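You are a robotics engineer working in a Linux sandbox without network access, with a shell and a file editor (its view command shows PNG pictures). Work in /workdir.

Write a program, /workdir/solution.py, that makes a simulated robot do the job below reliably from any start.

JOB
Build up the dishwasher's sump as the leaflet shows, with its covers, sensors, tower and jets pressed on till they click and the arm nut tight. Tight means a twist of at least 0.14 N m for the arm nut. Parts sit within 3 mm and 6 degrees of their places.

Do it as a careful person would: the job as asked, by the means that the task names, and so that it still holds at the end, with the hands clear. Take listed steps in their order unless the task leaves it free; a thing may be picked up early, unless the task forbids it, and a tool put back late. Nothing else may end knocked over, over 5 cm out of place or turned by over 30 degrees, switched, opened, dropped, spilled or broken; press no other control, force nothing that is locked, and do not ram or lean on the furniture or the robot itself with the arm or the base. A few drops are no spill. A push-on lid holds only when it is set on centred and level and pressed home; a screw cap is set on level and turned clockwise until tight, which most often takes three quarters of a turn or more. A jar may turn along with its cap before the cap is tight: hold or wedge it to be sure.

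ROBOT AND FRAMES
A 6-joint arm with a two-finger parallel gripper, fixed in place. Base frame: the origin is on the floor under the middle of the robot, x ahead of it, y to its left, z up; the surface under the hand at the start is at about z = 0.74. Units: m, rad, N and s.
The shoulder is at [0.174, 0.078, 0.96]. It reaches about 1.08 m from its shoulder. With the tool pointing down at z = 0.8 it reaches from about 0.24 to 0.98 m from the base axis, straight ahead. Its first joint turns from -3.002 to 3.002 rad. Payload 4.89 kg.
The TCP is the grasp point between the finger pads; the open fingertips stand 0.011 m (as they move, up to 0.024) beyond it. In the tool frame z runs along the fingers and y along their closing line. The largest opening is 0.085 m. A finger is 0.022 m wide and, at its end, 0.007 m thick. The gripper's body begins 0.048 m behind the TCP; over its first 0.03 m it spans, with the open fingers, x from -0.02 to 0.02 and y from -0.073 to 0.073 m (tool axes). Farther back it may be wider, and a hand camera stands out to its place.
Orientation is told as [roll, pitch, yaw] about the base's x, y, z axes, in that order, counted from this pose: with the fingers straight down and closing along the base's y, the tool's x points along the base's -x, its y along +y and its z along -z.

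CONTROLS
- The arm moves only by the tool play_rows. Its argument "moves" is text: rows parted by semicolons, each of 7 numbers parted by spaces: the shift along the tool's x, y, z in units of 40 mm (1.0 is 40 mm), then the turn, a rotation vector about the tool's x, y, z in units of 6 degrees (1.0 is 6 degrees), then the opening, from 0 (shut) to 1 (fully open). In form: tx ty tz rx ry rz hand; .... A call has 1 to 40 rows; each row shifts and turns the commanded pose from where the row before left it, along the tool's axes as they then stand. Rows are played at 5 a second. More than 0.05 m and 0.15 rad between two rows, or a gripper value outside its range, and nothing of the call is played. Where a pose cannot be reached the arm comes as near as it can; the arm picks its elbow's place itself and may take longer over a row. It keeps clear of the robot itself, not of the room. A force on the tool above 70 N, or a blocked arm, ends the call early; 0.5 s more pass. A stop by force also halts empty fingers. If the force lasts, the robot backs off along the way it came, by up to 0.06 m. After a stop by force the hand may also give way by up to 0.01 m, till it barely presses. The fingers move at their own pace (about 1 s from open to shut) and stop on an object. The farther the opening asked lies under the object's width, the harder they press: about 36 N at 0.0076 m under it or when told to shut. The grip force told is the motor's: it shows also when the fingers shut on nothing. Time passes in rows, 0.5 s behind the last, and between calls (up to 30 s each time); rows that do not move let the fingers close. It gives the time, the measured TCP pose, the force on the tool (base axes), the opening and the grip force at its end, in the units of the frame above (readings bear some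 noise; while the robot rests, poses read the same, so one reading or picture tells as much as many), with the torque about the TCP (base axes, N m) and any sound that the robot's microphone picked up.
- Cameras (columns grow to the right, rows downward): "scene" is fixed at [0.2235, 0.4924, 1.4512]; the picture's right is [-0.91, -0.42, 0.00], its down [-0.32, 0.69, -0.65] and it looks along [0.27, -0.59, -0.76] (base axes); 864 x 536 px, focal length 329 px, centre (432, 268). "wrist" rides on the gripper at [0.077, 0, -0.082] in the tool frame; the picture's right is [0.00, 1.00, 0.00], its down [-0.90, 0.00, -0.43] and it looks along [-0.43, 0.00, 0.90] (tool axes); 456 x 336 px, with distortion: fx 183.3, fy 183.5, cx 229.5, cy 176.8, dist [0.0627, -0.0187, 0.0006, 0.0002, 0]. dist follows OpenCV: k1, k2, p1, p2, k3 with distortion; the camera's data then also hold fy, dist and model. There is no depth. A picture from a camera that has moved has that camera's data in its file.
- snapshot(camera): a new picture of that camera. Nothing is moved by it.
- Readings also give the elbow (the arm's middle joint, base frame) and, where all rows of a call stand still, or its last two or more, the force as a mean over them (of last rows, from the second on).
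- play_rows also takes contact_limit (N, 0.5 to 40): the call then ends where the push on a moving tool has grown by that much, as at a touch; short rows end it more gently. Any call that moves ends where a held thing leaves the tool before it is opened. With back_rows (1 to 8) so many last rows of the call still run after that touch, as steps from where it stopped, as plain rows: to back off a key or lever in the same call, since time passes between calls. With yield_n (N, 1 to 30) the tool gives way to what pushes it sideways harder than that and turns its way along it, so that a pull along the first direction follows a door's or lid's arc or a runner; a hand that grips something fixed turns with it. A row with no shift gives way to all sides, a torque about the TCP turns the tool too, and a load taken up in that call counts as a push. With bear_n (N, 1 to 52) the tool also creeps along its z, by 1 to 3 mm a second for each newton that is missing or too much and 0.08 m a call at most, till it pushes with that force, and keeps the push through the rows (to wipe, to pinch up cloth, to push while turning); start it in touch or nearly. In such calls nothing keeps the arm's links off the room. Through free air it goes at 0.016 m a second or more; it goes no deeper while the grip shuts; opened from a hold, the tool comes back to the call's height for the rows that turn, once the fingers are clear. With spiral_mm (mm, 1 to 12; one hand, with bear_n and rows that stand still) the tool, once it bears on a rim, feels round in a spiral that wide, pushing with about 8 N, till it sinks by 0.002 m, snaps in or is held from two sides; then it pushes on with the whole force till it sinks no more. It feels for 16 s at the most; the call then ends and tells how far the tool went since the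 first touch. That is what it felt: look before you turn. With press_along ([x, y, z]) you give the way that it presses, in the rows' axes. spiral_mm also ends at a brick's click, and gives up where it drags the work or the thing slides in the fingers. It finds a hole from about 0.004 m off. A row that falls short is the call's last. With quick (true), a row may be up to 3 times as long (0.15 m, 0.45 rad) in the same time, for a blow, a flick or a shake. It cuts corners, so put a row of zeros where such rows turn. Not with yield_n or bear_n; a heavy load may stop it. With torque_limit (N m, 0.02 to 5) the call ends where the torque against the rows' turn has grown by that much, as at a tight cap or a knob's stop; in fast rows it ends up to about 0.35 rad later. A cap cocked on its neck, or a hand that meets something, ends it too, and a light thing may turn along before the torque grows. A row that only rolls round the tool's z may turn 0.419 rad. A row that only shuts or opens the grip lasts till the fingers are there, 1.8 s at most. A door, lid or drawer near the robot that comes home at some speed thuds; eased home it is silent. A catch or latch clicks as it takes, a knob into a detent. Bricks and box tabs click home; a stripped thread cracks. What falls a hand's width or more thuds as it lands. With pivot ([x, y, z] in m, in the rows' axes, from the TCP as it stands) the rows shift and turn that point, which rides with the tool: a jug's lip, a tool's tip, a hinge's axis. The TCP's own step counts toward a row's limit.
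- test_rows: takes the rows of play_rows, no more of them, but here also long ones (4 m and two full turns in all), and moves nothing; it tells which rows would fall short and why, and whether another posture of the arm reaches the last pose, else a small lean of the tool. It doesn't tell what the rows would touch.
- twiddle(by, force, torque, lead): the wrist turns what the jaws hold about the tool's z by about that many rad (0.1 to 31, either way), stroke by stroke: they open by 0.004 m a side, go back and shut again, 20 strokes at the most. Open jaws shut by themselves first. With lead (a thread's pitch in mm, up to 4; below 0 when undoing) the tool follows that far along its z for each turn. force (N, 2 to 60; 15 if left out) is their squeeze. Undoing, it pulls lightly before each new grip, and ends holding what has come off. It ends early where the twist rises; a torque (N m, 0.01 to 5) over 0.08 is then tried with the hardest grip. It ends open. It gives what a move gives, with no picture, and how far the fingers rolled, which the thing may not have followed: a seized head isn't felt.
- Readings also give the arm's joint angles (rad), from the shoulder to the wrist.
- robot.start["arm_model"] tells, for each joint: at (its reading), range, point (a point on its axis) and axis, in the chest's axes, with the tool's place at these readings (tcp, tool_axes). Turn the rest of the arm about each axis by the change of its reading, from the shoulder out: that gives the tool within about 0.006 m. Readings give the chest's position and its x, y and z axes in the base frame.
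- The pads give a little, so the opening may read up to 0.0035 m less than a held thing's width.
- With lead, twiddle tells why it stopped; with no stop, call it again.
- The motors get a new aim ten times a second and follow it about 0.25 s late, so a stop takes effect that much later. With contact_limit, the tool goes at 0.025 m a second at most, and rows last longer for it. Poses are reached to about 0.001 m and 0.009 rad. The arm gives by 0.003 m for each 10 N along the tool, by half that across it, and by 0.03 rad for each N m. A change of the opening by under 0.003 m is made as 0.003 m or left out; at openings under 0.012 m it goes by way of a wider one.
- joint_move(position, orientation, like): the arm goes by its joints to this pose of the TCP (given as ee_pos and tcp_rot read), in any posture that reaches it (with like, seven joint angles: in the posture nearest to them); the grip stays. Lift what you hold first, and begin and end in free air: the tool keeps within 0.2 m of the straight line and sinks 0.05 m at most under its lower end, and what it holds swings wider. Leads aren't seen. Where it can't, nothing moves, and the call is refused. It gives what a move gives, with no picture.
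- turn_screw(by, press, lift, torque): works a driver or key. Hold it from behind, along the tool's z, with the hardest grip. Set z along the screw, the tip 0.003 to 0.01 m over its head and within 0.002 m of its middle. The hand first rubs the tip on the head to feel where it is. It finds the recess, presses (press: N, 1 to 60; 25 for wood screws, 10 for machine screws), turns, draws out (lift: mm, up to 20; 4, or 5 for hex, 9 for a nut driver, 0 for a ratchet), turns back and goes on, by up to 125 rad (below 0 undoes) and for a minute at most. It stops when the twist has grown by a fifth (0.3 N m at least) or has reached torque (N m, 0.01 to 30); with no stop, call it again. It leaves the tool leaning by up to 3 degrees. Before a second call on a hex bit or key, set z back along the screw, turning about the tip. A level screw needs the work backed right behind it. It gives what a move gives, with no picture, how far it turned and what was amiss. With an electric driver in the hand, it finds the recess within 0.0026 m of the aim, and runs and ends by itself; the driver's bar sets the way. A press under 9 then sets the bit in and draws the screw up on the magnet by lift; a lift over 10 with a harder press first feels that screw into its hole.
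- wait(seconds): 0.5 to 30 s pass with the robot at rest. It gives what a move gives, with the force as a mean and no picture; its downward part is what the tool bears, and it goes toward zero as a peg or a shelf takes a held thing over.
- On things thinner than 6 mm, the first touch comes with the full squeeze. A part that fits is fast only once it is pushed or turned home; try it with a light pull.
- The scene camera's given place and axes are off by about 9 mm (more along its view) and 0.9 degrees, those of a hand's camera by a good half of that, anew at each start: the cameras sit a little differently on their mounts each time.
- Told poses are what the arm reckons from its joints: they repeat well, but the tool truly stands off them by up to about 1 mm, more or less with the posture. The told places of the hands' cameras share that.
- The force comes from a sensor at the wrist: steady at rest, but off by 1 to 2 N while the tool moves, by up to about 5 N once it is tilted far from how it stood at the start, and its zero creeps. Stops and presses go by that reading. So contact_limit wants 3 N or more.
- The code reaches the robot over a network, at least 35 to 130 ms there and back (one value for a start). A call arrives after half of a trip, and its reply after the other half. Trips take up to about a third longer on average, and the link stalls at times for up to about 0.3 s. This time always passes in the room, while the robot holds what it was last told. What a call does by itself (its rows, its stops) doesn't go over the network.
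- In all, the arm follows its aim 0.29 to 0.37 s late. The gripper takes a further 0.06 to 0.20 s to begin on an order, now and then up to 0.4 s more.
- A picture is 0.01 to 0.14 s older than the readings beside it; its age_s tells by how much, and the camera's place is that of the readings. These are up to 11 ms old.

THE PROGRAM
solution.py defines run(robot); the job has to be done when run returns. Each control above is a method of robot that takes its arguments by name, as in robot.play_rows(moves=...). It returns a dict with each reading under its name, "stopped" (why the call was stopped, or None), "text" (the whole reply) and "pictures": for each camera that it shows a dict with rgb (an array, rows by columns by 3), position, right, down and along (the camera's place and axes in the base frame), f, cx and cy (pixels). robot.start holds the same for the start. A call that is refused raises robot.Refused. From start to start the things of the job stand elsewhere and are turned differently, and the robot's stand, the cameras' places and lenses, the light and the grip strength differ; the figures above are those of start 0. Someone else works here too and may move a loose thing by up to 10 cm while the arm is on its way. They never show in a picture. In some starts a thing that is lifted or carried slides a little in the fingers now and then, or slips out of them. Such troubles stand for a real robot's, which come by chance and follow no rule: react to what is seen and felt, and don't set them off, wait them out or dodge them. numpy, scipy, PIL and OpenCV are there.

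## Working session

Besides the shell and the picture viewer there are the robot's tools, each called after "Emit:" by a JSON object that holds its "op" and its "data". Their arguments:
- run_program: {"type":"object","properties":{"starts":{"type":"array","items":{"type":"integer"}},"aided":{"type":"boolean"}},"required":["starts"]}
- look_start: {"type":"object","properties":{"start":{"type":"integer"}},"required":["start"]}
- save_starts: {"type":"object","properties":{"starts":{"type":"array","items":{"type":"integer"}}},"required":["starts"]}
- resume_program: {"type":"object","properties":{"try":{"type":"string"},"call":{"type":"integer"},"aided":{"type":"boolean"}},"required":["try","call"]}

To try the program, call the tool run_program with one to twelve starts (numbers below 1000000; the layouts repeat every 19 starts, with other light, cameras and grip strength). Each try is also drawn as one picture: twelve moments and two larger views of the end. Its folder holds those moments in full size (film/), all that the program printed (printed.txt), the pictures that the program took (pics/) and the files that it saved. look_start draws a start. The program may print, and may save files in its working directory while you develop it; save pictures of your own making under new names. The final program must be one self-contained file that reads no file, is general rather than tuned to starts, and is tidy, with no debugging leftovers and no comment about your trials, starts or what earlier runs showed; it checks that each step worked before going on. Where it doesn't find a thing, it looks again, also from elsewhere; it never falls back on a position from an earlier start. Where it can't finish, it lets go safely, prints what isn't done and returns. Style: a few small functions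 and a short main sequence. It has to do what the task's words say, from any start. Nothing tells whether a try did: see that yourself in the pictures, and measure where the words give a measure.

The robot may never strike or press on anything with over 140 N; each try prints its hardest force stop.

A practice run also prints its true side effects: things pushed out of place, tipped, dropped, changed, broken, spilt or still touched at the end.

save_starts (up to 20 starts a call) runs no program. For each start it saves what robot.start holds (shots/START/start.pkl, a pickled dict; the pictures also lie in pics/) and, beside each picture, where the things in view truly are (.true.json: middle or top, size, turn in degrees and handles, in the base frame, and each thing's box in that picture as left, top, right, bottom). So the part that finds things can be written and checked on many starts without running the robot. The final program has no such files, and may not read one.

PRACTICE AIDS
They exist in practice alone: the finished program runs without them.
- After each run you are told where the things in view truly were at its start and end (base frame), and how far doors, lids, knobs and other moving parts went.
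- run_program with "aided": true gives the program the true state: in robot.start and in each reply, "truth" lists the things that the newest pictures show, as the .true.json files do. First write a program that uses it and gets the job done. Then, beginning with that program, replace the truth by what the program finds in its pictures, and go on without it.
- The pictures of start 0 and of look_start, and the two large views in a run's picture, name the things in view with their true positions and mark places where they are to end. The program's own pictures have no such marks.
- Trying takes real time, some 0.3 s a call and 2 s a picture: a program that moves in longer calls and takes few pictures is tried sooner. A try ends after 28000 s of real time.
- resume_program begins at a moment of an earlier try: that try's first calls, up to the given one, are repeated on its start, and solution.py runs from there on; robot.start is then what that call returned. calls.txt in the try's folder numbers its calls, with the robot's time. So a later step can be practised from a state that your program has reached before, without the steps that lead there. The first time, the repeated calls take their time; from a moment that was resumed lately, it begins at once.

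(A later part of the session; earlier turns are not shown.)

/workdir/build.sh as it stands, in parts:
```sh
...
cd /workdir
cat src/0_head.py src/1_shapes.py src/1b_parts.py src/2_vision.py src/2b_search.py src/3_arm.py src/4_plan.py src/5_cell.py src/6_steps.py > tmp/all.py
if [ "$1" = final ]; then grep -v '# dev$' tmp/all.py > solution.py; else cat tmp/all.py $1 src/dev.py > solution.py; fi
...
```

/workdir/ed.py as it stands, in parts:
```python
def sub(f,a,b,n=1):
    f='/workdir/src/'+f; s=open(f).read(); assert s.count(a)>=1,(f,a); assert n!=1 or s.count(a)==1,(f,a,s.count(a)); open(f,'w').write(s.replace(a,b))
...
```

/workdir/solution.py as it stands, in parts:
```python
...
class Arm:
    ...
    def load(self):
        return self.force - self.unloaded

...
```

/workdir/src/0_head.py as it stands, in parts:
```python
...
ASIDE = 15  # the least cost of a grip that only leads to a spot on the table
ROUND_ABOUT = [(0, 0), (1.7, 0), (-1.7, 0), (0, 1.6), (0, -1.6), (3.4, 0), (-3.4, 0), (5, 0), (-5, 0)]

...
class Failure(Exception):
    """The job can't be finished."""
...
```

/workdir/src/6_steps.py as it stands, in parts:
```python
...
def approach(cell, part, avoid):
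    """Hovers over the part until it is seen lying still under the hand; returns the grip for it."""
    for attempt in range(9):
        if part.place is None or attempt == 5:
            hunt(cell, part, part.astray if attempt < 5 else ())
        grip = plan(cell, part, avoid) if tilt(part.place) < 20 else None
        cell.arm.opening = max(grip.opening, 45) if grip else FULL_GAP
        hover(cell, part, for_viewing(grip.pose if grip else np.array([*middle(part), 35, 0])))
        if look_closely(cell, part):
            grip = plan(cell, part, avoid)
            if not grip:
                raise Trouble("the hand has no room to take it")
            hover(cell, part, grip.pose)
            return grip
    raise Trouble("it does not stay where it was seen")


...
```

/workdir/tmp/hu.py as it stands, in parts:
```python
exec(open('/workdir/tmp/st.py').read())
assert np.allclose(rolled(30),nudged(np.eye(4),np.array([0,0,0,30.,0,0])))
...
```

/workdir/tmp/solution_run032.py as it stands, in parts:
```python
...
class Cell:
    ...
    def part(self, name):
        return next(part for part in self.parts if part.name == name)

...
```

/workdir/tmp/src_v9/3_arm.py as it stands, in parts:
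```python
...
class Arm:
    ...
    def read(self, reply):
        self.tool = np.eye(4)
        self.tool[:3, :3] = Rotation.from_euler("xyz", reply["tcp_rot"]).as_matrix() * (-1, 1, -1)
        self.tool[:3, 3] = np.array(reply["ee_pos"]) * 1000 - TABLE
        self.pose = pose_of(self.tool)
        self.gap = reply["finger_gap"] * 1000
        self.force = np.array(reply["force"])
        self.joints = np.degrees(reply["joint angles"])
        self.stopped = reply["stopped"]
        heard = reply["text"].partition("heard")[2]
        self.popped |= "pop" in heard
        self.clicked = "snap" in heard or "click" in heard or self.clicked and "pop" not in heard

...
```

```bash
cd /workdir; cat src/dev.py | head -50; ls runs/037_start135 | head; cat tmp/replay.py | head -50
```

```text
_run = run
np.set_printoptions(suppress=True, legacy='1.25')
_cells, _init = [], Cell.__init__


def _new(self, robot):
    _init(self, robot); _cells.append(self)


Cell.__init__ = _new


def _state():
    c = _cells[-1]
    return dict(mount=c.mount.copy(), gain=c.gain.copy(), sump=c.sump.place, trays=[t.place for t in c.trays], fixtures=[t.place for t in c.fixtures],
                leaflet=c.leaflet and (c.leaflet.place, c.leaflet.shape.prisms), parts={p.name: (p.place, p.fitted) for p in c.parts},
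                held=c.held and (c.held.name, c.held.grip.hold.copy(), c.held.grip.width))


class _Spy:
    def __init__(s, robot):
        import time
        s.states = {}
        s.robot, s.start, s.Refused, s.rec, s.t0, s.clock = robot, robot.start, robot.Refused, [('start', {}, robot.start)], time.time(), 0

    def __getattr__(s, name):
        def call(**kw):
            import time, pickle
            r = getattr(s.robot, name)(**kw)
            s.rec.append((name, kw, r))
            if name == 'snapshot' and _cells: s.states[len(s.rec) - 1] = _state()
            s.clock = r.get('clock', s.clock)
            skip = ('clock', 'ee_pos', 'tcp_rot', 'force:', 'wrist_torque', 'finger_gap', 'gripper_force', 'joint', 'elbow', 'chest', 'mean force')
            extra = ' | '.join(l[:110] for l in r['text'].split('\n') if not l.startswith(skip))
            opts = {k: v for k, v in kw.items() if k != 'moves'}
            if 'ee_pos' in r:
                print('   #%d t%.0f w%.0f %s n%d %s p(%.1f %.1f %.1f) y%.0f l%.0f F%s T%.3f g%.1f/%.0f %s' % (len(s.rec) - 1, s.clock, time.time() - s.t0, name[:4], kw.get('moves', '').count(';') + 1, opts or '',
                      r['ee_pos'][0] * 1e3, r['ee_pos'][1] * 1e3, r['ee_pos'][2] * 1e3 - 740, np.degrees(r['tcp_rot'][2]), np.degrees(r['tcp_rot'][1]), r['force'], r['wrist_torque'][2], r['finger_gap'] * 1e3, r['gripper_force'], extra))
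            else:
                print('   #%d %s' % (len(s.rec) - 1, name))
            return r
        return call


def run(robot):
    import sys, pickle, traceback, time
    out = sys.stdout
    sys.stdout = open('log.txt', 'w', buffering=1)
calls.txt
film
film.png
log.txt
pics
printed.txt
rec.pkl
solution.py
states.pkl
import pickle,sys,time,re,numpy as np
rec=pickle.load(open(f'runs/{sys.argv[1]}/rec.pkl','rb'))
class Stop(BaseException): pass
class R:
    start=rec[0][2]; i=1; worst=0
    class Refused(Exception): pass
    def __getattr__(s,name):
        def call(**kw):
            if s.i<len(rec) and rec[s.i][0]=='snapshot' and name!='snapshot': s.i+=1
            if s.i>=len(rec): print('past end'); raise Stop
            n,k,r=rec[s.i]
            nums=lambda d:np.array(re.findall(r'-?\d+\.?\d*(?:e-?\d+)?',str(d)),float)
            a,b=nums(k),nums(kw)
            if n!=name or a.shape!=b.shape or (len(a) and abs(a-b).max()>2e-3):
                print('DIFF at',s.i,n,name,str(k)[:200],str(kw)[:200]); raise Stop
            s.i+=1; return r
        return call
g={}; exec(open('solution.py').read(),g); r=R(); t=time.time()
try: g['run'](r)
except Stop: pass
print(sys.argv[1],r.i,len(rec),'%.0fs'%(time.time()-t))
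```

```bash
cd /workdir; cat > tmp/e99.py <<'EOF'
import sys; sys.path.insert(0,'/workdir'); sys.path.insert(0,'/workdir/tmp')
from ed import *
sub('0_head.py', 'ROUND_ABOUT = [', 'PATIENCE = 1300  # seconds after which no part is taken up any more\nROUND_ABOUT = [')
sub('3_arm.py', '        self.stopped = reply["stopped"]\n', '        self.clock, self.stopped = reply["clock"], reply["stopped"]\n')
sub('6_steps.py', '    for attempt in range(9):\n        if part.place is None', '    for attempt in range(9):\n        if cell.arm.clock > PATIENCE:\n            raise Failure(f"the {part.name} was not fitted in good time")\n        if part.place is None')
EOF
python tmp/e99.py; ./build.sh final; python tmp/unused.py; awk 'length>120' solution.py; diff tmp/solution_run032.py solution.py
```

```text
1791 solution.py
[]
[(40, 'parts'), (36, 'choose_grip'), (32, 'refine'), (25, 'proposals'), (24, 'turn_spray_arm'), (23, 'tighten'), (23, 'look_closely'), (22, 'lower'), (22, 'install'), (22, 'grip_options')]
25a26
> CUPS = "float stop", "drain cover", "valve cap", NUT, *JETS
27a29
> PATIENCE = 1300  # seconds after which no part is taken up any more
715,723c717,745
< def right_way_round(views, probe, place):
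<     """The lying probe's place or its reverse, whichever fits better. Its steel tip has faint edges, but it glints."""
<     tip = np.array(list(product((-3, 0, 3), np.arange(-3, 4, 1.5), np.arange(1, 6, 1.5))))
<     reverse = refine(views, probe.shape, place @ frame(z=probe.bare + probe.shape.height, pitch=180), SLIDE_AND_TURN)
< 
<     def glint(points):
<         return sum(np.ptp(sample(view.rgb, view.project(points)).mean(-1)) / np.median(view.small) for view in views)
< 
<     return max(place, reverse, key=lambda way: match(views, probe, way) + 0.05 * glint(carry(way, tip)))
---
> def glint(view, place):
>     """How much the steel tip of a probe that lies so glints; its edges are too faint to tell."""
>     tip = carry(place, np.array(list(product((-3, 0, 3), np.arange(-3, 4, 1.5), np.arange(1, 6, 1.5)))))
>     return np.ptp(sample(view.rgb, view.project(tip)).mean(-1)) / np.median(view.small)
> 
> 
> def mouth(view, cup, place):
>     """Above zero if the picture shows the dark, round mouth of a cup that lies so, below zero if it fails to."""
>     inner, outer, sight = cup.shape.holes[-1, 2], cup.shape.prisms[0, 2], view.eye - place[:3, 3]
>     if sight @ place[:3, 2] > -0.2 * np.linalg.norm(sight):
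>         return 0.0
>     rings = np.array([level(radius * outline(inner)[1], 0) for radius in (0.6 * inner, inner, (inner + outer) / 2)])
>     shifts = np.array(list(product((-1.5, 0, 1.5), repeat=2)))[:, None]
>     within, rim, around = view.project(carry(place, rings))[:, None] + shifts
>     along = np.roll(rim[0], 1, 0) - np.roll(rim[0], -1, 0)
>     edge = -(sample(view.lines, rim) * doubled(along / np.hypot(*along.T)[:, None])).sum(-1).mean(-1)
>     inside, outside = (np.median(sample(view.rgb, ring), (1, 2)) + 1 for ring in (within, around))
>     return np.max(edge - 0.4 * inside / outside) - 0.1
> 
> 
> def right_way_round(views, thing, place):
>     """The place or its reverse, for a lying probe or a fallen cup, whose outlines are much the same either way."""
>     reverse = place @ frame(z=thing.bare + thing.shape.height, pitch=180)
>     ways = place, refine(views, thing.shape, reverse, SLIDE_AND_TURN)
>     if thing.name == PROBE and 70 < tilt(place) < 110:
>         return max(ways, key=lambda way: match(views, thing, way) + 0.05 * sum(glint(view, way) for view in views))
>     if thing.astray and thing.name in CUPS:
>         return max(ways, key=lambda way: sum(mouth(view, thing, way) for view in views))
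>     return place
802c824
<         self.stopped = reply["stopped"]
---
>         self.clock, self.stopped = reply["clock"], reply["stopped"]
1293,1294c1315
<     if part.name == PROBE and 70 < tilt(place) < 110:
<         place = right_way_round(views, part, place)
---
>     place = right_way_round(views, part, place)
1331a1353,1354
>         if cell.arm.clock > PATIENCE:
>             raise Failure(f"the {part.name} was not fitted in good time")
1527c1550
<     """Spins the nut tight under the fingertips, as a grip would lever the tower off. One that slides on is loose."""
---
>     """Spins the nut tight under the fingertips, as a grip would lever the tower off. One off the thread is loose."""
1542c1565,1566
<         nut.fitted, push = sunk < 4.5, min(push + 3 * (sunk < 0.6), 20)
---
>         nut.fitted = sunk < 4.5 and (push < 20 or nut.place[2, 3] < 118)
>         push = min(push + 3 * (sunk < 0.6), 20)
1544c1568
<             nut.place[2, 3] = max(nut.place[2, 3], 110)
---
>             nut.place[2, 3], nut.astray = max(nut.place[2, 3], 110), tuple(pose[:2])
```

```bash
cd /workdir; sed -i 's/self.clock, self.stopped = reply\["clock"\], reply\["stopped"\]/self.clock, self.stopped = reply["clock"], reply["stopped"]/' solution.py; python - <<'EOF'
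import pickle, collections
rec=pickle.load(open('runs/037_start135/rec.pkl','rb'))
print(collections.Counter((n,'clock' in r) for n,k,r in rec))
print([r.get('clock') for n,k,r in rec[:5]], rec[-1][2].get('clock'))
EOF
timeout 45 python tmp/replay.py 037_start135; echo rc $?; cp solution.py tmp/solution_run039.py
```

```text
Counter({('play_rows', True): 331, ('snapshot', False): 75, ('joint_move', True): 4, ('start', True): 1})
[0.0, 2.7, None, 11.5, None] 764.7
The sump is built up.
037_start135 411 411 41s
rc 0
```

Emit:
{"op": "run_program", "data": {"starts": [136,137,138,139,140,141,142,143,144,145], "aided": false}}

```text
start 136: the program ran to its end; ended at 784 s after 412 calls; force stops 0; side effects: none; picture: runs/039_start136/film.png
truly, at the start (base frame, m): dishwasher sump middle [0.697, 0.241, 0.767], turned -86.0 degrees; check valve middle [0.685, -0.259, 0.753], turned 163.0 degrees; drain rotor middle [0.78, 0.022, 0.758], turned -90.0 degrees; flood float middle [0.704, -0.03, 0.754], turned 58.0 degrees; diverter gear middle [0.868, -0.167, 0.748], turned -90.0 degrees; diverter disc middle [0.868, -0.095, 0.751], turned -90.0 degrees; fine filter middle [0.735, 0.535, 0.768], turned -90.0 degrees; flat screen middle [0.855, 0.49, 0.758], turned -90.0 degrees; coarse filter middle [0.745, 0.463, 0.766], turned 91.0 degrees; arm bearing middle [0.658, 0.547, 0.747], turned 106.0 degrees; short spray arm middle [0.76, 0.618, 0.755], turned 0.0 degrees; valve cap middle [0.813, -0.287, 0.75], turned -33.0 degrees; drain cover middle [0.78, -0.045, 0.754], turned -90.0 degrees; float stop middle [0.726, -0.102, 0.751], turned -32.0 degrees; soil sensor middle [0.749, -0.242, 0.753], turned -18.0 degrees; heat probe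 middle [0.69, -0.085, 0.751], turned 169.0 degrees
truly, at the end (base frame, m): dishwasher sump middle [0.697, 0.241, 0.767], turned -86.0 degrees; flood float middle [0.77, 0.21, 0.77], turned 61.0 degrees; fine filter middle [0.692, 0.318, 0.785], turned -91.0 degrees; flat screen middle [0.694, 0.284, 0.802], turned -86.0 degrees; coarse filter middle [0.692, 0.318, 0.805], turned 94.0 degrees; short spray arm middle [0.697, 0.242, 0.845], turned -86.0 degrees; valve cap middle [0.734, 0.143, 0.782], turned -32.0 degrees; drain cover middle [0.656, 0.15, 0.783], turned -86.0 degrees; float stop middle [0.77, 0.21, 0.792], turned -27.0 degrees; soil sensor middle [0.626, 0.231, 0.775], turned -13.0 degrees; heat probe middle [0.621, 0.296, 0.776], turned 169.0 degrees; arm nut middle [0.697, 0.241, 0.858], turned 162.0 degrees; end jet middle [0.688, 0.363, 0.855], turned -155.0 degrees; end jet middle [0.706, 0.12, 0.855], turned -86.0 degrees; blue valve tray middle [0.76, -0.07, 0.747], turned -90.0 degrees; sump leaflet middle [1.029, 0.156, 0.873], turned -90.0 degrees
The sump is built up.

start 137: the program ran to its end; ended at 764 s after 389 calls; force stops 0; side effects: none; picture: runs/039_start137/film.png
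truly, at the start (base frame, m): dishwasher sump middle [0.628, 0.384, 0.767], turned -93.0 degrees; check valve middle [0.629, 0.069, 0.757], turned -119.0 degrees; drain rotor middle [0.73, 0.172, 0.758], turned -90.0 degrees; flood float middle [0.603, 0.165, 0.754], turned 102.0 degrees; diverter gear middle [0.818, -0.017, 0.748], turned -90.0 degrees; diverter disc middle [0.818, 0.055, 0.751], turned -90.0 degrees; fine filter middle [0.685, 0.685, 0.768], turned -90.0 degrees; flat screen middle [0.805, 0.64, 0.758], turned -90.0 degrees; coarse filter middle [0.685, 0.598, 0.766], turned -90.0 degrees; arm bearing middle [0.628, 0.566, 0.747], turned 9.0 degrees; short spray arm middle [0.71, 0.768, 0.755], turned 0.0 degrees; valve cap middle [0.701, -0.103, 0.75], turned -30.0 degrees; drain cover middle [0.73, 0.105, 0.754], turned -90.0 degrees; float stop middle [0.62, -0.008, 0.751], turned -177.0 degrees; soil sensor middle [0.698, -0.002, 0.757], turned -53.0 degrees; heat probe middle [0.621, -0.081, 0.747], turned -46.0 degrees
truly, at the end (base frame, m): dishwasher sump middle [0.628, 0.384, 0.767], turned -93.0 degrees; flood float middle [0.697, 0.345, 0.77], turned 100.0 degrees; fine filter middle [0.633, 0.459, 0.785], turned -93.0 degrees; flat screen middle [0.632, 0.427, 0.802], turned -94.0 degrees; coarse filter middle [0.634, 0.459, 0.805], turned -93.0 degrees; short spray arm middle [0.628, 0.385, 0.845], turned 88.0 degrees; valve cap middle [0.654, 0.283, 0.782], turned -33.0 degrees; drain cover middle [0.576, 0.298, 0.783], turned -93.0 degrees; float stop middle [0.697, 0.345, 0.792], turned -179.0 degrees; soil sensor middle [0.556, 0.382, 0.775], turned -56.0 degrees; heat probe middle [0.559, 0.447, 0.776], turned -62.0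 degrees; spray tower middle [0.628, 0.384, 0.816], turned -94.0 degrees; arm nut middle [0.628, 0.384, 0.858], turned 100.0 degrees; end jet middle [0.631, 0.507, 0.855], turned -135.0 degrees; end jet middle [0.624, 0.263, 0.855], turned 41.0 degrees; blue valve tray middle [0.712, 0.08, 0.747], turned -90.0 degrees
The sump is built up.

start 138: the program ran to its end; ended at 805 s after 417 calls; force stops 0; side effects: none; picture: runs/039_start138/film.png
truly, at the start (base frame, m): dishwasher sump middle [0.668, 0.274, 0.767], turned -86.0 degrees; check valve middle [0.653, -0.173, 0.753], turned 13.0 degrees; drain rotor middle [0.73, 0.072, 0.758], turned -90.0 degrees; flood float middle [0.655, 0.065, 0.754], turned -90.0 degrees; diverter gear middle [0.771, -0.201, 0.744], turned 170.0 degrees; diverter disc middle [0.818, -0.045, 0.751], turned -90.0 degrees; fine filter middle [0.685, 0.585, 0.768], turned -90.0 degrees; flat screen middle [0.805, 0.54, 0.758], turned -90.0 degrees; coarse filter middle [0.685, 0.498, 0.766], turned -90.0 degrees; arm bearing middle [0.592, 0.6, 0.747], turned -90.0 degrees; short spray arm middle [0.71, 0.668, 0.755], turned 0.0 degrees; valve cap middle [0.717, -0.202, 0.75], turned 85.0 degrees; drain cover middle [0.73, -0.03, 0.754], turned 9.0 degrees; float stop middle [0.709, -0.133, 0.751], turned -56.0 degrees; soil sensor middle [0.608, -0.162, 0.753], turned -22.0 degrees; heat probe middle [0.639, -0.23, 0.747], turned -42.0 degrees
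truly, at the end (base frame, m): dishwasher sump middle [0.668, 0.274, 0.767], turned -86.0 degrees; flood float middle [0.741, 0.243, 0.77], turned -86.0 degrees; fine filter middle [0.663, 0.35, 0.785], turned -86.0 degrees; flat screen middle [0.665, 0.317, 0.802], turned -86.0 degrees; coarse filter middle [0.663, 0.35, 0.805], turned -86.0 degrees; short spray arm middle [0.667, 0.274, 0.845], turned -86.0 degrees; valve cap middle [0.705, 0.176, 0.782], turned 74.0 degrees; drain cover middle [0.626, 0.183, 0.783], turned -2.0 degrees; float stop middle [0.74, 0.242, 0.792], turned -68.0 degrees; soil sensor middle [0.596, 0.264, 0.775], turned -18.0 degrees; heat probe middle [0.592, 0.329, 0.776], turned -55.0 degrees; spray tower middle [0.668, 0.274, 0.816], turned -88.0 degrees; arm nut middle [0.668, 0.274, 0.858], turned -24.0 degrees; end jet middle [0.676, 0.152, 0.855], turned 167.0 degrees; end jet middle [0.658, 0.396, 0.855], turned -85.0 degrees; blue valve tray middle [0.71, -0.02, 0.747], turned -90.0 degrees
flat screen: it slipped out of the fingers
The sump is built up.

start 139: the program ran to its end; ended at 808 s after 429 calls; force stops 0; side effects: none; picture: runs/039_start139/film.png
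truly, at the start (base frame, m): dishwasher sump middle [0.668, 0.279, 0.767], turned 12.0 degrees; check valve middle [0.78, -0.06, 0.757], turned -90.0 degrees; drain rotor middle [0.78, 0.072, 0.758], turned -90.0 degrees; flood float middle [0.654, 0.052, 0.754], turned 175.0 degrees; diverter gear middle [0.868, -0.117, 0.748], turned -90.0 degrees; diverter disc middle [0.868, -0.045, 0.751], turned -90.0 degrees; fine filter middle [0.735, 0.585, 0.768], turned -90.0 degrees; flat screen middle [0.855, 0.54, 0.758], turned -90.0 degrees; coarse filter middle [0.735, 0.498, 0.766], turned -90.0 degrees; arm bearing middle [0.626, 0.589, 0.747], turned -46.0 degrees; short spray arm middle [0.76, 0.668, 0.755], turned 0.0 degrees; valve cap middle [0.753, -0.114, 0.754], turned -40.0 degrees; drain cover middle [0.78, 0.005, 0.754], turned -90.0 degrees; float stop middle [0.67, -0.046, 0.751], turned 81.0 degrees; soil sensor middle [0.689, -0.109, 0.757], turned 54.0 degrees; heat probe middle [0.815, -0.241, 0.747], turned -146.0 degrees
truly, at the end (base frame, m): dishwasher sump middle [0.668, 0.279, 0.767], turned 12.0 degrees; flood float middle [0.69, 0.354, 0.77], turned 170.0 degrees; fine filter middle [0.595, 0.263, 0.785], turned -93.0 degrees; flat screen middle [0.626, 0.27, 0.802], turned 12.0 degrees; coarse filter middle [0.595, 0.263, 0.805], turned -168.0 degrees; short spray arm middle [0.668, 0.279, 0.845], turned 12.0 degrees; valve cap middle [0.76, 0.329, 0.782], turned -44.0 degrees; drain cover middle [0.764, 0.25, 0.783], turned -93.0 degrees; float stop middle [0.689, 0.355, 0.792], turned 77.0 degrees; soil sensor middle [0.688, 0.21, 0.775], turned 51.0 degrees; heat probe middle [0.625, 0.196, 0.776], turned -138.0 degrees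; spray tower middle [0.668, 0.279, 0.816], turned -94.0 degrees; arm nut middle [0.668, 0.279, 0.858], turned -96.0 degrees; end jet middle [0.787, 0.305, 0.855], turned 74.0 degrees; end jet middle [0.549, 0.254, 0.855], turned -34.0 degrees; sump leaflet middle [1.032, 0.356, 0.873], turned -92.0 degrees
diverter disc: it does not sit right
The sump is built up.

start 140: the program ran to its end; ended at 1100 s after 514 calls; force stops 0; side effects: none; picture: runs/039_start140/film.png
truly, at the start (base frame, m): dishwasher sump middle [0.655, 0.197, 0.767], turned 168.0 degrees; check valve middle [0.857, -0.307, 0.753], turned 171.0 degrees; drain rotor middle [0.78, -0.028, 0.758], turned -90.0 degrees; flood float middle [0.705, -0.035, 0.754], turned -90.0 degrees; diverter gear middle [0.868, -0.217, 0.748], turned -90.0 degrees; diverter disc middle [0.868, -0.145, 0.751], turned -90.0 degrees; fine filter middle [0.766, 0.491, 0.768], turned -91.0 degrees; flat screen middle [0.855, 0.44, 0.758], turned -90.0 degrees; coarse filter middle [0.735, 0.398, 0.766], turned -90.0 degrees; arm bearing middle [0.642, 0.5, 0.747], turned -90.0 degrees; short spray arm middle [0.76, 0.568, 0.755], turned 0.0 degrees; valve cap middle [0.669, -0.284, 0.75], turned 29.0 degrees; drain cover middle [0.78, -0.095, 0.754], turned -90.0 degrees; float stop middle [0.718, -0.202, 0.751], turned 109.0 degrees; soil sensor middle [0.665, -0.169, 0.757], turned 54.0 degrees; heat probe middle [0.726, -0.15, 0.751], turned 28.0 degrees
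truly, at the end (base frame, m): dishwasher sump middle [0.655, 0.197, 0.767], turned 168.0 degrees; flood float middle [0.606, 0.136, 0.77], turned -87.0 degrees; flat screen middle [0.698, 0.189, 0.802], turned 169.0 degrees; coarse filter middle [0.73, 0.183, 0.805], turned -11.0 degrees; short spray arm middle [0.656, 0.197, 0.845], turned -12.0 degrees; valve cap middle [0.551, 0.188, 0.782], turned 25.0 degrees; drain cover middle [0.579, 0.262, 0.783], turned -95.0 degrees; float stop middle [0.606, 0.136, 0.792], turned 112.0 degrees; soil sensor middle [0.665, 0.269, 0.775], turned 57.0 degrees; heat probe middle [0.729, 0.255, 0.776], turned -11.0 degrees; spray tower middle [0.655, 0.197, 0.816], turned -88.0 degrees; arm nut middle [0.655, 0.197, 0.858], turned 156.0 degrees; end jet middle [0.536, 0.222, 0.855], turned 114.0 degrees; end jet middle [0.775, 0.171, 0.855], turned -89.0 degrees; blue filter tray middle [0.76, 0.48, 0.746], turned -90.0 degrees; blue valve tray middle [0.76, -0.12, 0.747], turned -90.0 degrees
coarse filter: it slipped out of the fingers
coarse filter: the fingers did not get hold of it
coarse filter: the fingers did not get hold of it
coarse filter: it slipped out of the fingers
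spray arm: it slipped out of the fingers
The sump is built up.

start 141: the program ran to its end; ended at 808 s after 415 calls; force stops 0; side effects: none; picture: runs/039_start141/film.png
truly, at the start (base frame, m): dishwasher sump middle [0.682, 0.179, 0.767], turned -94.0 degrees; check valve middle [0.82, -0.295, 0.753], turned -81.0 degrees; drain rotor middle [0.772, -0.013, 0.758], turned -31.0 degrees; flood float middle [0.705, -0.035, 0.754], turned -90.0 degrees; diverter gear middle [0.868, -0.217, 0.748], turned -90.0 degrees; diverter disc middle [0.868, -0.145, 0.751], turned -90.0 degrees; fine filter middle [0.735, 0.485, 0.768], turned -90.0 degrees; flat screen middle [0.855, 0.44, 0.758], turned -90.0 degrees; coarse filter middle [0.762, 0.388, 0.766], turned 80.0 degrees; arm bearing middle [0.66, 0.472, 0.747], turned -62.0 degrees; short spray arm middle [0.76, 0.568, 0.755], turned 0.0 degrees; valve cap middle [0.695, -0.277, 0.75], turned 78.0 degrees; drain cover middle [0.78, -0.095, 0.754], turned -90.0 degrees; float stop middle [0.86, -0.327, 0.747], turned -21.0 degrees; soil sensor middle [0.74, -0.148, 0.757], turned 72.0 degrees; heat probe middle [0.706, -0.338, 0.747], turned -137.0 degrees
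truly, at the end (base frame, m): dishwasher sump middle [0.682, 0.179, 0.767], turned -94.0 degrees; flood float middle [0.75, 0.138, 0.77], turned -61.0 degrees; fine filter middle [0.688, 0.256, 0.785], turned -94.0 degrees; flat screen middle [0.686, 0.223, 0.802], turned -94.0 degrees; coarse filter middle [0.689, 0.256, 0.805], turned 86.0 degrees; short spray arm middle [0.682, 0.18, 0.845], turned 86.0 degrees; valve cap middle [0.705, 0.077, 0.782], turned 88.0 degrees; drain cover middle [0.628, 0.095, 0.783], turned -94.0 degrees; float stop middle [0.749, 0.138, 0.792], turned -21.0 degrees; soil sensor middle [0.61, 0.18, 0.775], turned 67.0 degrees; heat probe middle [0.615, 0.244, 0.776], turned -139.0 degrees; spray tower middle [0.682, 0.179, 0.816], turned -96.0 degrees; arm nut middle [0.682, 0.179, 0.858], turned 80.0 degrees; end jet middle [0.674, 0.058, 0.855], turned -92.0 degrees; blue valve tray middle [0.76, -0.12, 0.747], turned -90.0 degrees; sump leaflet middle [1.035, 0.169, 0.873], turned -87.0 degrees
flood float: it slipped out of the fingers
flat screen: it slipped out of the fingers
The sump is built up.

start 142: the program ran to its end; ended at 781 s after 395 calls; force stops 0; side effects: none; picture: runs/039_start142/film.png
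truly, at the start (base frame, m): dishwasher sump middle [0.746, 0.18, 0.767], turned 91.0 degrees; check valve middle [0.819, -0.191, 0.757], turned 5.0 degrees; drain rotor middle [0.842, -0.006, 0.758], turned 114.0 degrees; flood float middle [0.719, -0.014, 0.754], turned -174.0 degrees; diverter gear middle [0.918, -0.217, 0.748], turned -90.0 degrees; diverter disc middle [0.918, -0.145, 0.751], turned -90.0 degrees; fine filter middle [0.775, 0.484, 0.768], turned -90.0 degrees; flat screen middle [0.895, 0.44, 0.758], turned -90.0 degrees; coarse filter middle [0.776, 0.397, 0.766], turned -90.0 degrees; arm bearing middle [0.837, 0.378, 0.747], turned -11.0 degrees; short spray arm middle [0.8, 0.568, 0.755], turned 0.0 degrees; valve cap middle [0.788, -0.317, 0.75], turned -132.0 degrees; drain cover middle [0.83, -0.095, 0.754], turned -90.0 degrees; float stop middle [0.711, -0.186, 0.751], turned 84.0 degrees; soil sensor middle [0.89, -0.346, 0.753], turned -114.0 degrees; heat probe middle [0.72, -0.232, 0.751], turned 29.0 degrees
truly, at the end (base frame, m): dishwasher sump middle [0.746, 0.18, 0.767], turned 91.0 degrees; flood float middle [0.675, 0.214, 0.77], turned -175.0 degrees; flat screen middle [0.746, 0.137, 0.802], turned 91.0 degrees; coarse filter middle [0.747, 0.105, 0.805], turned -89.0 degrees; short spray arm middle [0.746, 0.181, 0.845], turned 91.0 degrees; valve cap middle [0.714, 0.28, 0.782], turned -132.0 degrees; drain cover middle [0.792, 0.269, 0.783], turned -89.0 degrees; float stop middle [0.675, 0.215, 0.792], turned 83.0 degrees; soil sensor middle [0.818, 0.187, 0.775], turned -118.0 degrees; heat probe middle [0.819, 0.122, 0.776], turned -44.0 degrees; spray tower middle [0.746, 0.18, 0.816], turned -91.0 degrees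; arm nut middle [0.746, 0.18, 0.858], turned 104.0 degrees; end jet middle [0.745, 0.303, 0.855], turned -100.0 degrees; end jet middle [0.747, 0.059, 0.855], turned -89.0 degrees; blue filter tray middle [0.8, 0.48, 0.746], turned -90.0 degrees; sump leaflet middle [1.091, 0.225, 0.873], turned -89.0 degrees
The sump is built up.

start 143: the program ran to its end; ended at 1221 s after 527 calls; force stops 0; side effects: none; picture: runs/039_start143/film.png
truly, at the start (base frame, m): dishwasher sump middle [0.67, 0.33, 0.767], turned -90.0 degrees; check valve middle [0.705, -0.18, 0.753], turned 5.0 degrees; drain rotor middle [0.73, 0.122, 0.758], turned -90.0 degrees; flood float middle [0.624, 0.091, 0.754], turned 114.0 degrees; diverter gear middle [0.818, -0.067, 0.748], turned -90.0 degrees; diverter disc middle [0.818, 0.005, 0.751], turned -90.0 degrees; fine filter middle [0.672, 0.636, 0.768], turned -123.0 degrees; flat screen middle [0.805, 0.59, 0.758], turned -90.0 degrees; coarse filter middle [0.685, 0.548, 0.766], turned -90.0 degrees; short spray arm middle [0.71, 0.718, 0.755], turned 0.0 degrees; valve cap middle [0.628, -0.19, 0.75], turned -137.0 degrees; drain cover middle [0.713, 0.039, 0.754], turned 131.0 degrees; float stop middle [0.735, -0.089, 0.751], turned -109.0 degrees; soil sensor middle [0.78, -0.168, 0.753], turned 57.0 degrees; heat probe middle [0.63, -0.125, 0.747], turned 41.0 degrees; spray tower middle [0.815, 0.102, 0.788], turned -90.0 degrees
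truly, at the end (base frame, m): dishwasher sump middle [0.67, 0.33, 0.767], turned -90.0 degrees; flood float middle [0.74, 0.294, 0.77], turned 113.0 degrees; flat screen middle [0.671, 0.373, 0.802], turned -90.0 degrees; coarse filter middle [0.671, 0.406, 0.805], turned -90.0 degrees; short spray arm middle [0.67, 0.331, 0.845], turned 90.0 degrees; valve cap middle [0.7, 0.23, 0.782], turned -136.0 degrees; drain cover middle [0.622, 0.242, 0.783], turned 132.0 degrees; float stop middle [0.74, 0.294, 0.792], turned -113.0 degrees; soil sensor middle [0.598, 0.325, 0.775], turned 57.0 degrees; heat probe middle [0.598, 0.39, 0.776], turned 43.0 degrees; spray tower middle [0.67, 0.33, 0.816], turned -92.0 degrees; arm nut middle [0.67, 0.33, 0.858], turned -124.0 degrees; end jet middle [0.669, 0.453, 0.855], turned -165.0 degrees; end jet middle [0.671, 0.209, 0.855], turned -104.0 degrees; blue valve tray middle [0.712, 0.039, 0.747], turned -90.0 degrees; sump leaflet middle [0.992, 0.348, 0.873], turned -89.0 degrees
first end jet: it does not sit right
second end jet: the fingers did not get hold of it
second end jet: the fingers met something on the way down
The sump is built up.

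start 144: the program ran to its end; ended at 827 s after 421 calls; force stops 0; side effects: none; picture: runs/039_start144/film.png
truly, at the start (base frame, m): dishwasher sump middle [0.675, 0.335, 0.767], turned -98.0 degrees; check valve middle [0.71, 0.057, 0.757], turned -105.0 degrees; drain rotor middle [0.779, 0.137, 0.758], turned -109.0 degrees; flood float middle [0.72, 0.123, 0.754], turned 33.0 degrees; diverter gear middle [0.868, -0.067, 0.748], turned -90.0 degrees; diverter disc middle [0.868, 0.005, 0.751], turned -90.0 degrees; fine filter middle [0.735, 0.635, 0.768], turned -90.0 degrees; flat screen middle [0.855, 0.59, 0.758], turned -90.0 degrees; coarse filter middle [0.735, 0.548, 0.766], turned -90.0 degrees; arm bearing middle [0.667, 0.629, 0.747], turned -36.0 degrees; short spray arm middle [0.76, 0.718, 0.755], turned 0.0 degrees; valve cap middle [0.661, -0.009, 0.754], turned 39.0 degrees; drain cover middle [0.78, 0.055, 0.754], turned -90.0 degrees; float stop middle [0.886, -0.157, 0.747], turned 138.0 degrees; soil sensor middle [0.724, -0.172, 0.753], turned 13.0 degrees; heat probe middle [0.73, -0.009, 0.751], turned 60.0 degrees
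truly, at the end (base frame, m): dishwasher sump middle [0.675, 0.335, 0.767], turned -98.0 degrees; flood float middle [0.74, 0.29, 0.77], turned 24.0 degrees; fine filter middle [0.685, 0.41, 0.785], turned -83.0 degrees; flat screen middle [0.681, 0.378, 0.802], turned -97.0 degrees; coarse filter middle [0.684, 0.41, 0.805], turned -98.0 degrees; short spray arm middle [0.675, 0.336, 0.845], turned 83.0 degrees; valve cap middle [0.691, 0.232, 0.782], turned 46.0 degrees; drain cover middle [0.616, 0.254, 0.783], turned -83.0 degrees; float stop middle [0.74, 0.29, 0.792], turned 145.0 degrees; soil sensor middle [0.603, 0.34, 0.775], turned 20.0 degrees; heat probe middle [0.612, 0.404, 0.776], turned 66.0 degrees; spray tower middle [0.675, 0.335, 0.816], turned -84.0 degrees; arm nut middle [0.675, 0.335, 0.858], turned -36.0 degrees; end jet middle [0.659, 0.214, 0.855], turned 147.0 degrees; end jet middle [0.69, 0.457, 0.855], turned -106.0 degrees; blue valve tray middle [0.76, 0.03, 0.747], turned -90.0 degrees
The sump is built up.

start 145: the program ran to its end; ended at 844 s after 446 calls; force stops 0; side effects: none; picture: runs/039_start145/film.png
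truly, at the start (base frame, m): dishwasher sump middle [0.66, 0.327, 0.767], turned -87.0 degrees; check valve middle [0.608, -0.181, 0.753], turned -131.0 degrees; drain rotor middle [0.715, 0.13, 0.758], turned 97.0 degrees; flood float middle [0.655, 0.115, 0.754], turned -90.0 degrees; diverter gear middle [0.818, -0.067, 0.748], turned -90.0 degrees; diverter disc middle [0.818, 0.005, 0.751], turned -90.0 degrees; fine filter middle [0.685, 0.635, 0.768], turned -90.0 degrees; flat screen middle [0.805, 0.59, 0.758], turned -90.0 degrees; coarse filter middle [0.685, 0.548, 0.766], turned -90.0 degrees; arm bearing middle [0.605, 0.545, 0.747], turned -68.0 degrees; short spray arm middle [0.71, 0.718, 0.755], turned 0.0 degrees; valve cap middle [0.685, -0.192, 0.75], turned -96.0 degrees; drain cover middle [0.721, 0.057, 0.754], turned 145.0 degrees; float stop middle [0.711, -0.012, 0.751], turned 107.0 degrees; soil sensor middle [0.799, -0.159, 0.753], turned -77.0 degrees; heat probe middle [0.743, -0.138, 0.747], turned -93.0 degrees
truly, at the end (base frame, m): dishwasher sump middle [0.66, 0.327, 0.767], turned -87.0 degrees; flood float middle [0.732, 0.295, 0.77], turned -87.0 degrees; fine filter middle [0.655, 0.403, 0.785], turned -87.0 degrees; flat screen middle [0.656, 0.369, 0.801], turned -86.0 degrees; coarse filter middle [0.655, 0.403, 0.805], turned -87.0 degrees; short spray arm middle [0.658, 0.327, 0.845], turned 93.0 degrees; valve cap middle [0.695, 0.229, 0.782], turned -93.0 degrees; drain cover middle [0.616, 0.237, 0.783], turned 147.0 degrees; float stop middle [0.731, 0.295, 0.792], turned 111.0 degrees; soil sensor middle [0.588, 0.318, 0.775], turned -73.0 degrees; heat probe middle [0.585, 0.383, 0.777], turned -103.0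 degrees; spray tower middle [0.659, 0.327, 0.816], turned -87.0 degrees; arm nut middle [0.659, 0.327, 0.858], turned 3.0 degrees; end jet middle [0.665, 0.205, 0.855], turned -165.0 degrees; end jet middle [0.651, 0.449, 0.855], turned -86.0 degrees; blue valve tray middle [0.71, 0.03, 0.747], turned -90.0 degrees
diverter disc: it does not sit right
The sump is built up.
```

```bash
cd /workdir; cmp solution.py tmp/solution_run039.py && cmp solution.py runs/039_start141/solution.py && echo same; for s in 136 137 138 139 140 141 142 143 144 145; do echo "== $s"; cat runs/039_start$s/printed.txt; grep -ciE "thud|pop" runs/039_start$s/calls.txt; done; ls runs/039_start141 runs/039_start141/film; tail -3 runs/039_start141/calls.txt
```

```text
same
== 136
The sump is built up.
0
== 137
The sump is built up.
0
== 138
flat screen: it slipped out of the fingers
The sump is built up.
0
== 139
diverter disc: it does not sit right
The sump is built up.
0
== 140
coarse filter: it slipped out of the fingers
coarse filter: the fingers did not get hold of it
coarse filter: the fingers did not get hold of it
coarse filter: it slipped out of the fingers
spray arm: it slipped out of the fingers
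The sump is built up.
0
== 141
flood float: it slipped out of the fingers
flat screen: it slipped out of the fingers
The sump is built up.
0
== 142
The sump is built up.
0
== 143
first end jet: it does not sit right
second end jet: the fingers did not get hold of it
second end jet: the fingers met something on the way down
The sump is built up.
0
== 144
The sump is built up.
0
== 145
diverter disc: it does not sit right
The sump is built up.
0
runs/039_start141:
calls.txt
film
film.png
pics
printed.txt
solution.py

runs/039_start141/film:
00_0s.png
01_32s.png
02_76s.png
03_112s.png
04_150s.png
05_194s.png
06_243s.png
07_306s.png
08_380s.png
09_526s.png
10_652s.png
11_808s.png
413 805.1 s play_rows
414 806.6 s play_rows
415 808.0 s play_rows
```

View /workdir/runs/039_start141/film.png

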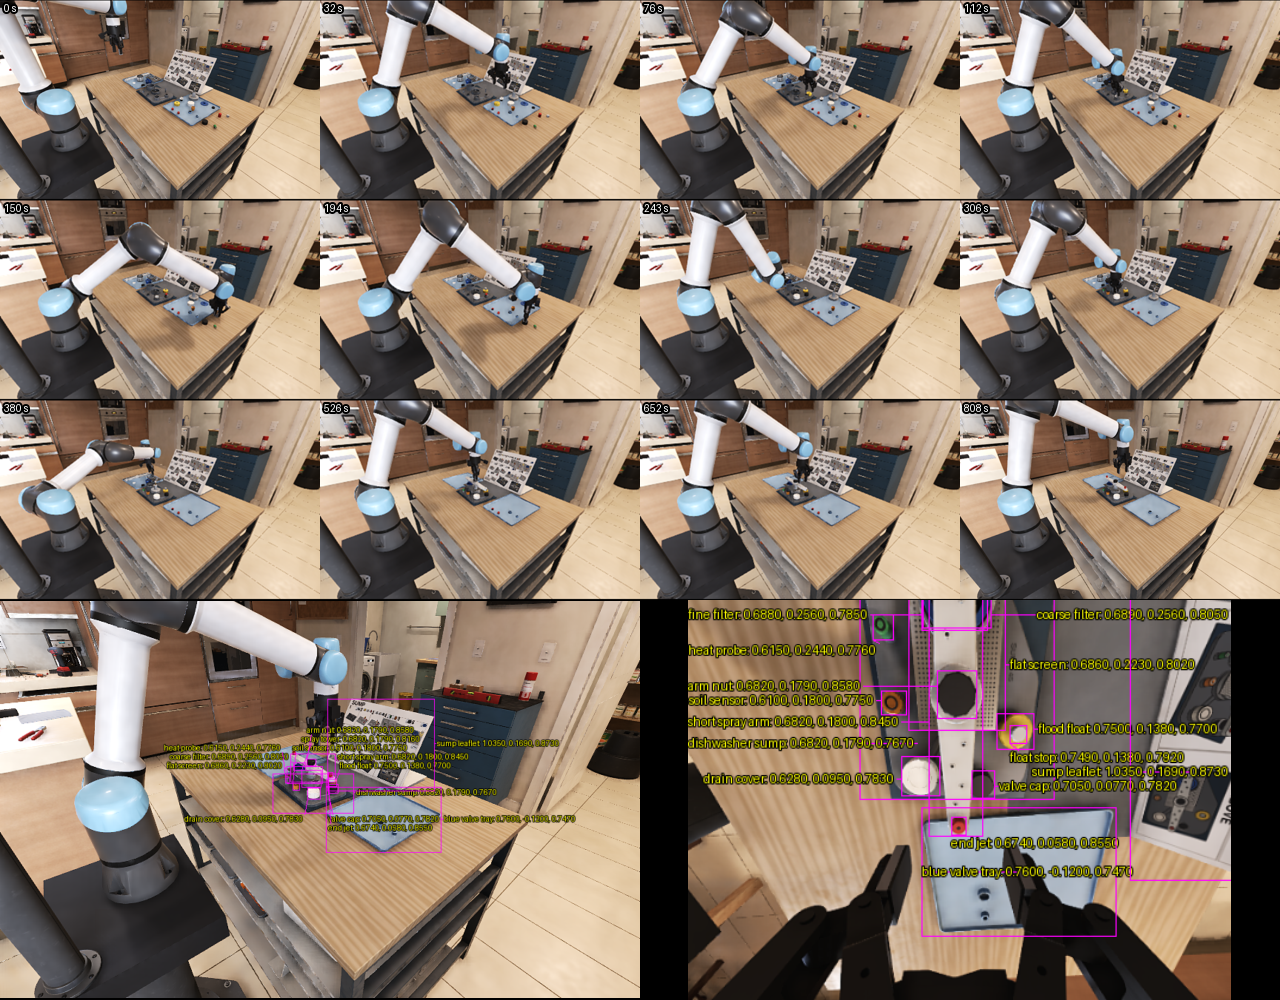

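View /workdir/runs/039_start143/film.png

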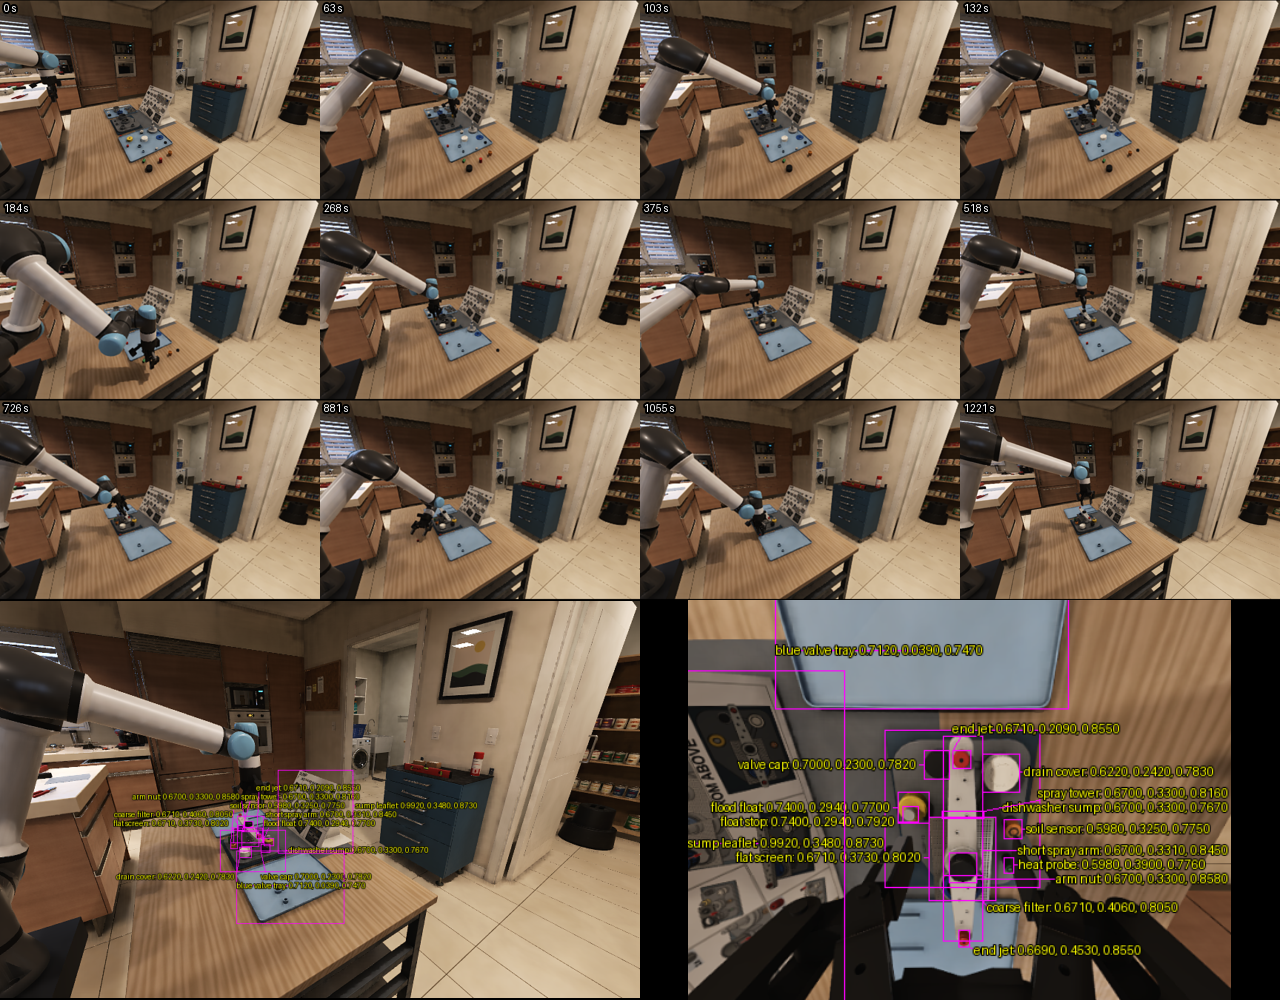

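View /workdir/runs/039_start140/film.png

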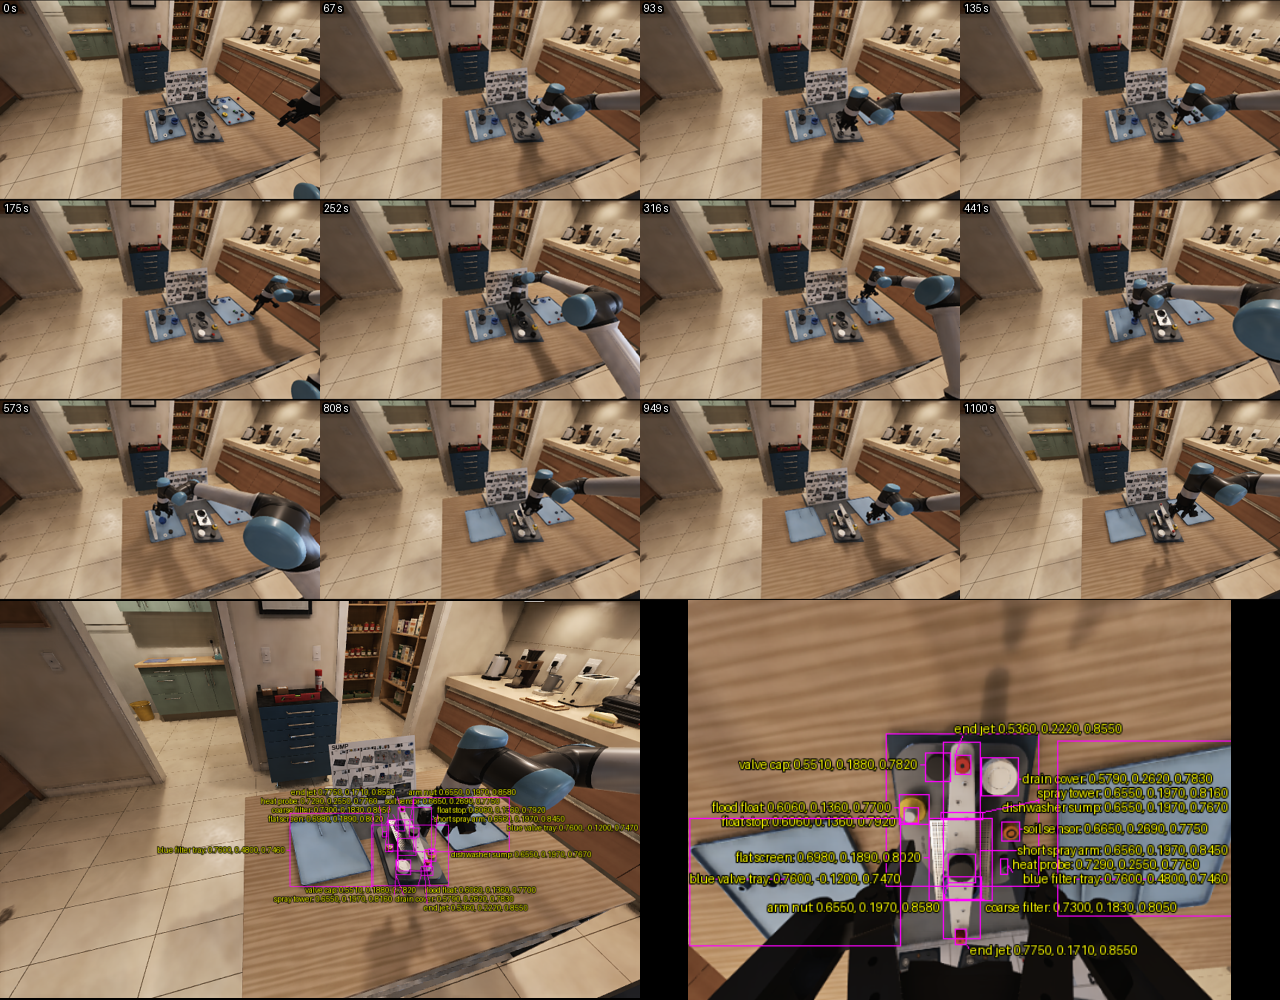

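```bash
cd /workdir; python - <<'EOF'
import glob, cv2, numpy as np, os
def sheet(files, name, cols=4):
    ims=[]
    for f in files:
        im=cv2.resize(cv2.imread(f),(456,336)); cv2.putText(im,os.path.basename(f),(4,16),0,0.55,(0,255,255),2); ims.append(im)
    while len(ims)%cols: ims.append(np.zeros_like(ims[0]))
    cv2.imwrite(name,np.vstack([np.hstack(ims[i:i+cols]) for i in range(0,len(ims),cols)]))
g=lambda s:sorted(f for f in glob.glob(f'runs/039_start{s}/pics/*') if f.endswith(('.png','.jpg')))
for s in (141,143,140): print(s,len(g(s)),g(s)[-1])
sheet(g(141)[-9:],'tmp/e141.png',3)
sheet(g(143)[-36:-16],'tmp/e143.png',4)
n=len(g(140)); sheet(g(140)[int(n*0.5):int(n*0.5)+24],'tmp/e140.png',4)
EOF
python - <<'EOF'
import numpy as np
# true end positions of the ten tries: sump (x, y, turn), then parts
T={136:((.697,.241,-86),dict(screen=(.694,.284),coarse=(.692,.318),arm=(.697,.242),cap=(.734,.143),cover=(.656,.15),stop=(.77,.21),sensor=(.626,.231),probe=(.621,.296))),
137:((.628,.384,-93),dict(screen=(.632,.427),coarse=(.634,.459),arm=(.628,.385),cap=(.654,.283),cover=(.576,.298),stop=(.697,.345),sensor=(.556,.382),probe=(.559,.447))),
138:((.668,.274,-86),dict(screen=(.665,.317),coarse=(.663,.35),arm=(.667,.274),cap=(.705,.176),cover=(.626,.183),stop=(.74,.242),sensor=(.596,.264),probe=(.592,.329))),
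139:((.668,.279,12),dict(screen=(.626,.27),coarse=(.595,.263),arm=(.668,.279),cap=(.76,.329),cover=(.764,.25),stop=(.689,.355),sensor=(.688,.21),probe=(.625,.196))),
140:((.655,.197,168),dict(screen=(.698,.189),coarse=(.73,.183),arm=(.656,.197),cap=(.551,.188),cover=(.579,.262),stop=(.606,.136),sensor=(.665,.269),probe=(.729,.255))),
141:((.682,.179,-94),dict(screen=(.686,.223),coarse=(.689,.256),arm=(.682,.18),cap=(.705,.077),cover=(.628,.095),stop=(.749,.138),sensor=(.61,.18),probe=(.615,.244))),
142:((.746,.18,91),dict(screen=(.746,.137),coarse=(.747,.105),arm=(.746,.181),cap=(.714,.28),cover=(.792,.269),stop=(.675,.215),sensor=(.818,.187),probe=(.819,.122))),
143:((.67,.33,-90),dict(screen=(.671,.373),coarse=(.671,.406),arm=(.67,.331),cap=(.7,.23),cover=(.622,.242),stop=(.74,.294),sensor=(.598,.325),probe=(.598,.39))),
144:((.675,.335,-98),dict(screen=(.681,.378),coarse=(.684,.41),arm=(.675,.336),cap=(.691,.232),cover=(.616,.254),stop=(.74,.29),sensor=(.603,.34),probe=(.612,.404))),
145:((.66,.327,-87),dict(screen=(.656,.369),coarse=(.655,.403),arm=(.658,.327),cap=(.695,.229),cover=(.616,.237),stop=(.731,.295),sensor=(.588,.318),probe=(.585,.383)))}
L={}
for s,((x,y,a),P) in T.items():
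    c,n=np.cos(np.radians(a)),np.sin(np.radians(a))
    for k,p in P.items():
        d=(np.array(p)-(x,y))*1000; L.setdefault(k,[]).append((c*d[0]+n*d[1],-n*d[0]+c*d[1]))
for k,v in L.items():
    v=np.array(v); m=np.median(v,0); print(k,m.round(1),np.hypot(*(v-m).T).max().round(1))
EOF
grep -n "seat=\|Part(" solution.py | head -30
```

```text
141 80 runs/039_start141/pics/459_wrist.png
143 106 runs/039_start143/pics/578_wrist.png
140 101 runs/039_start140/pics/562_wrist.png
screen [-43.1   0. ] 2.0
coarse [-76.1   0.3] 2.2
arm [-1.  -0.1] 2.1
cap [100.1  30.1] 1.3
cover [ 87.9 -47.9] 0.9
stop [36. 70.] 1.2
sensor [  5.1 -72. ] 1.1
probe [-59.9 -72. ] 0.7
```

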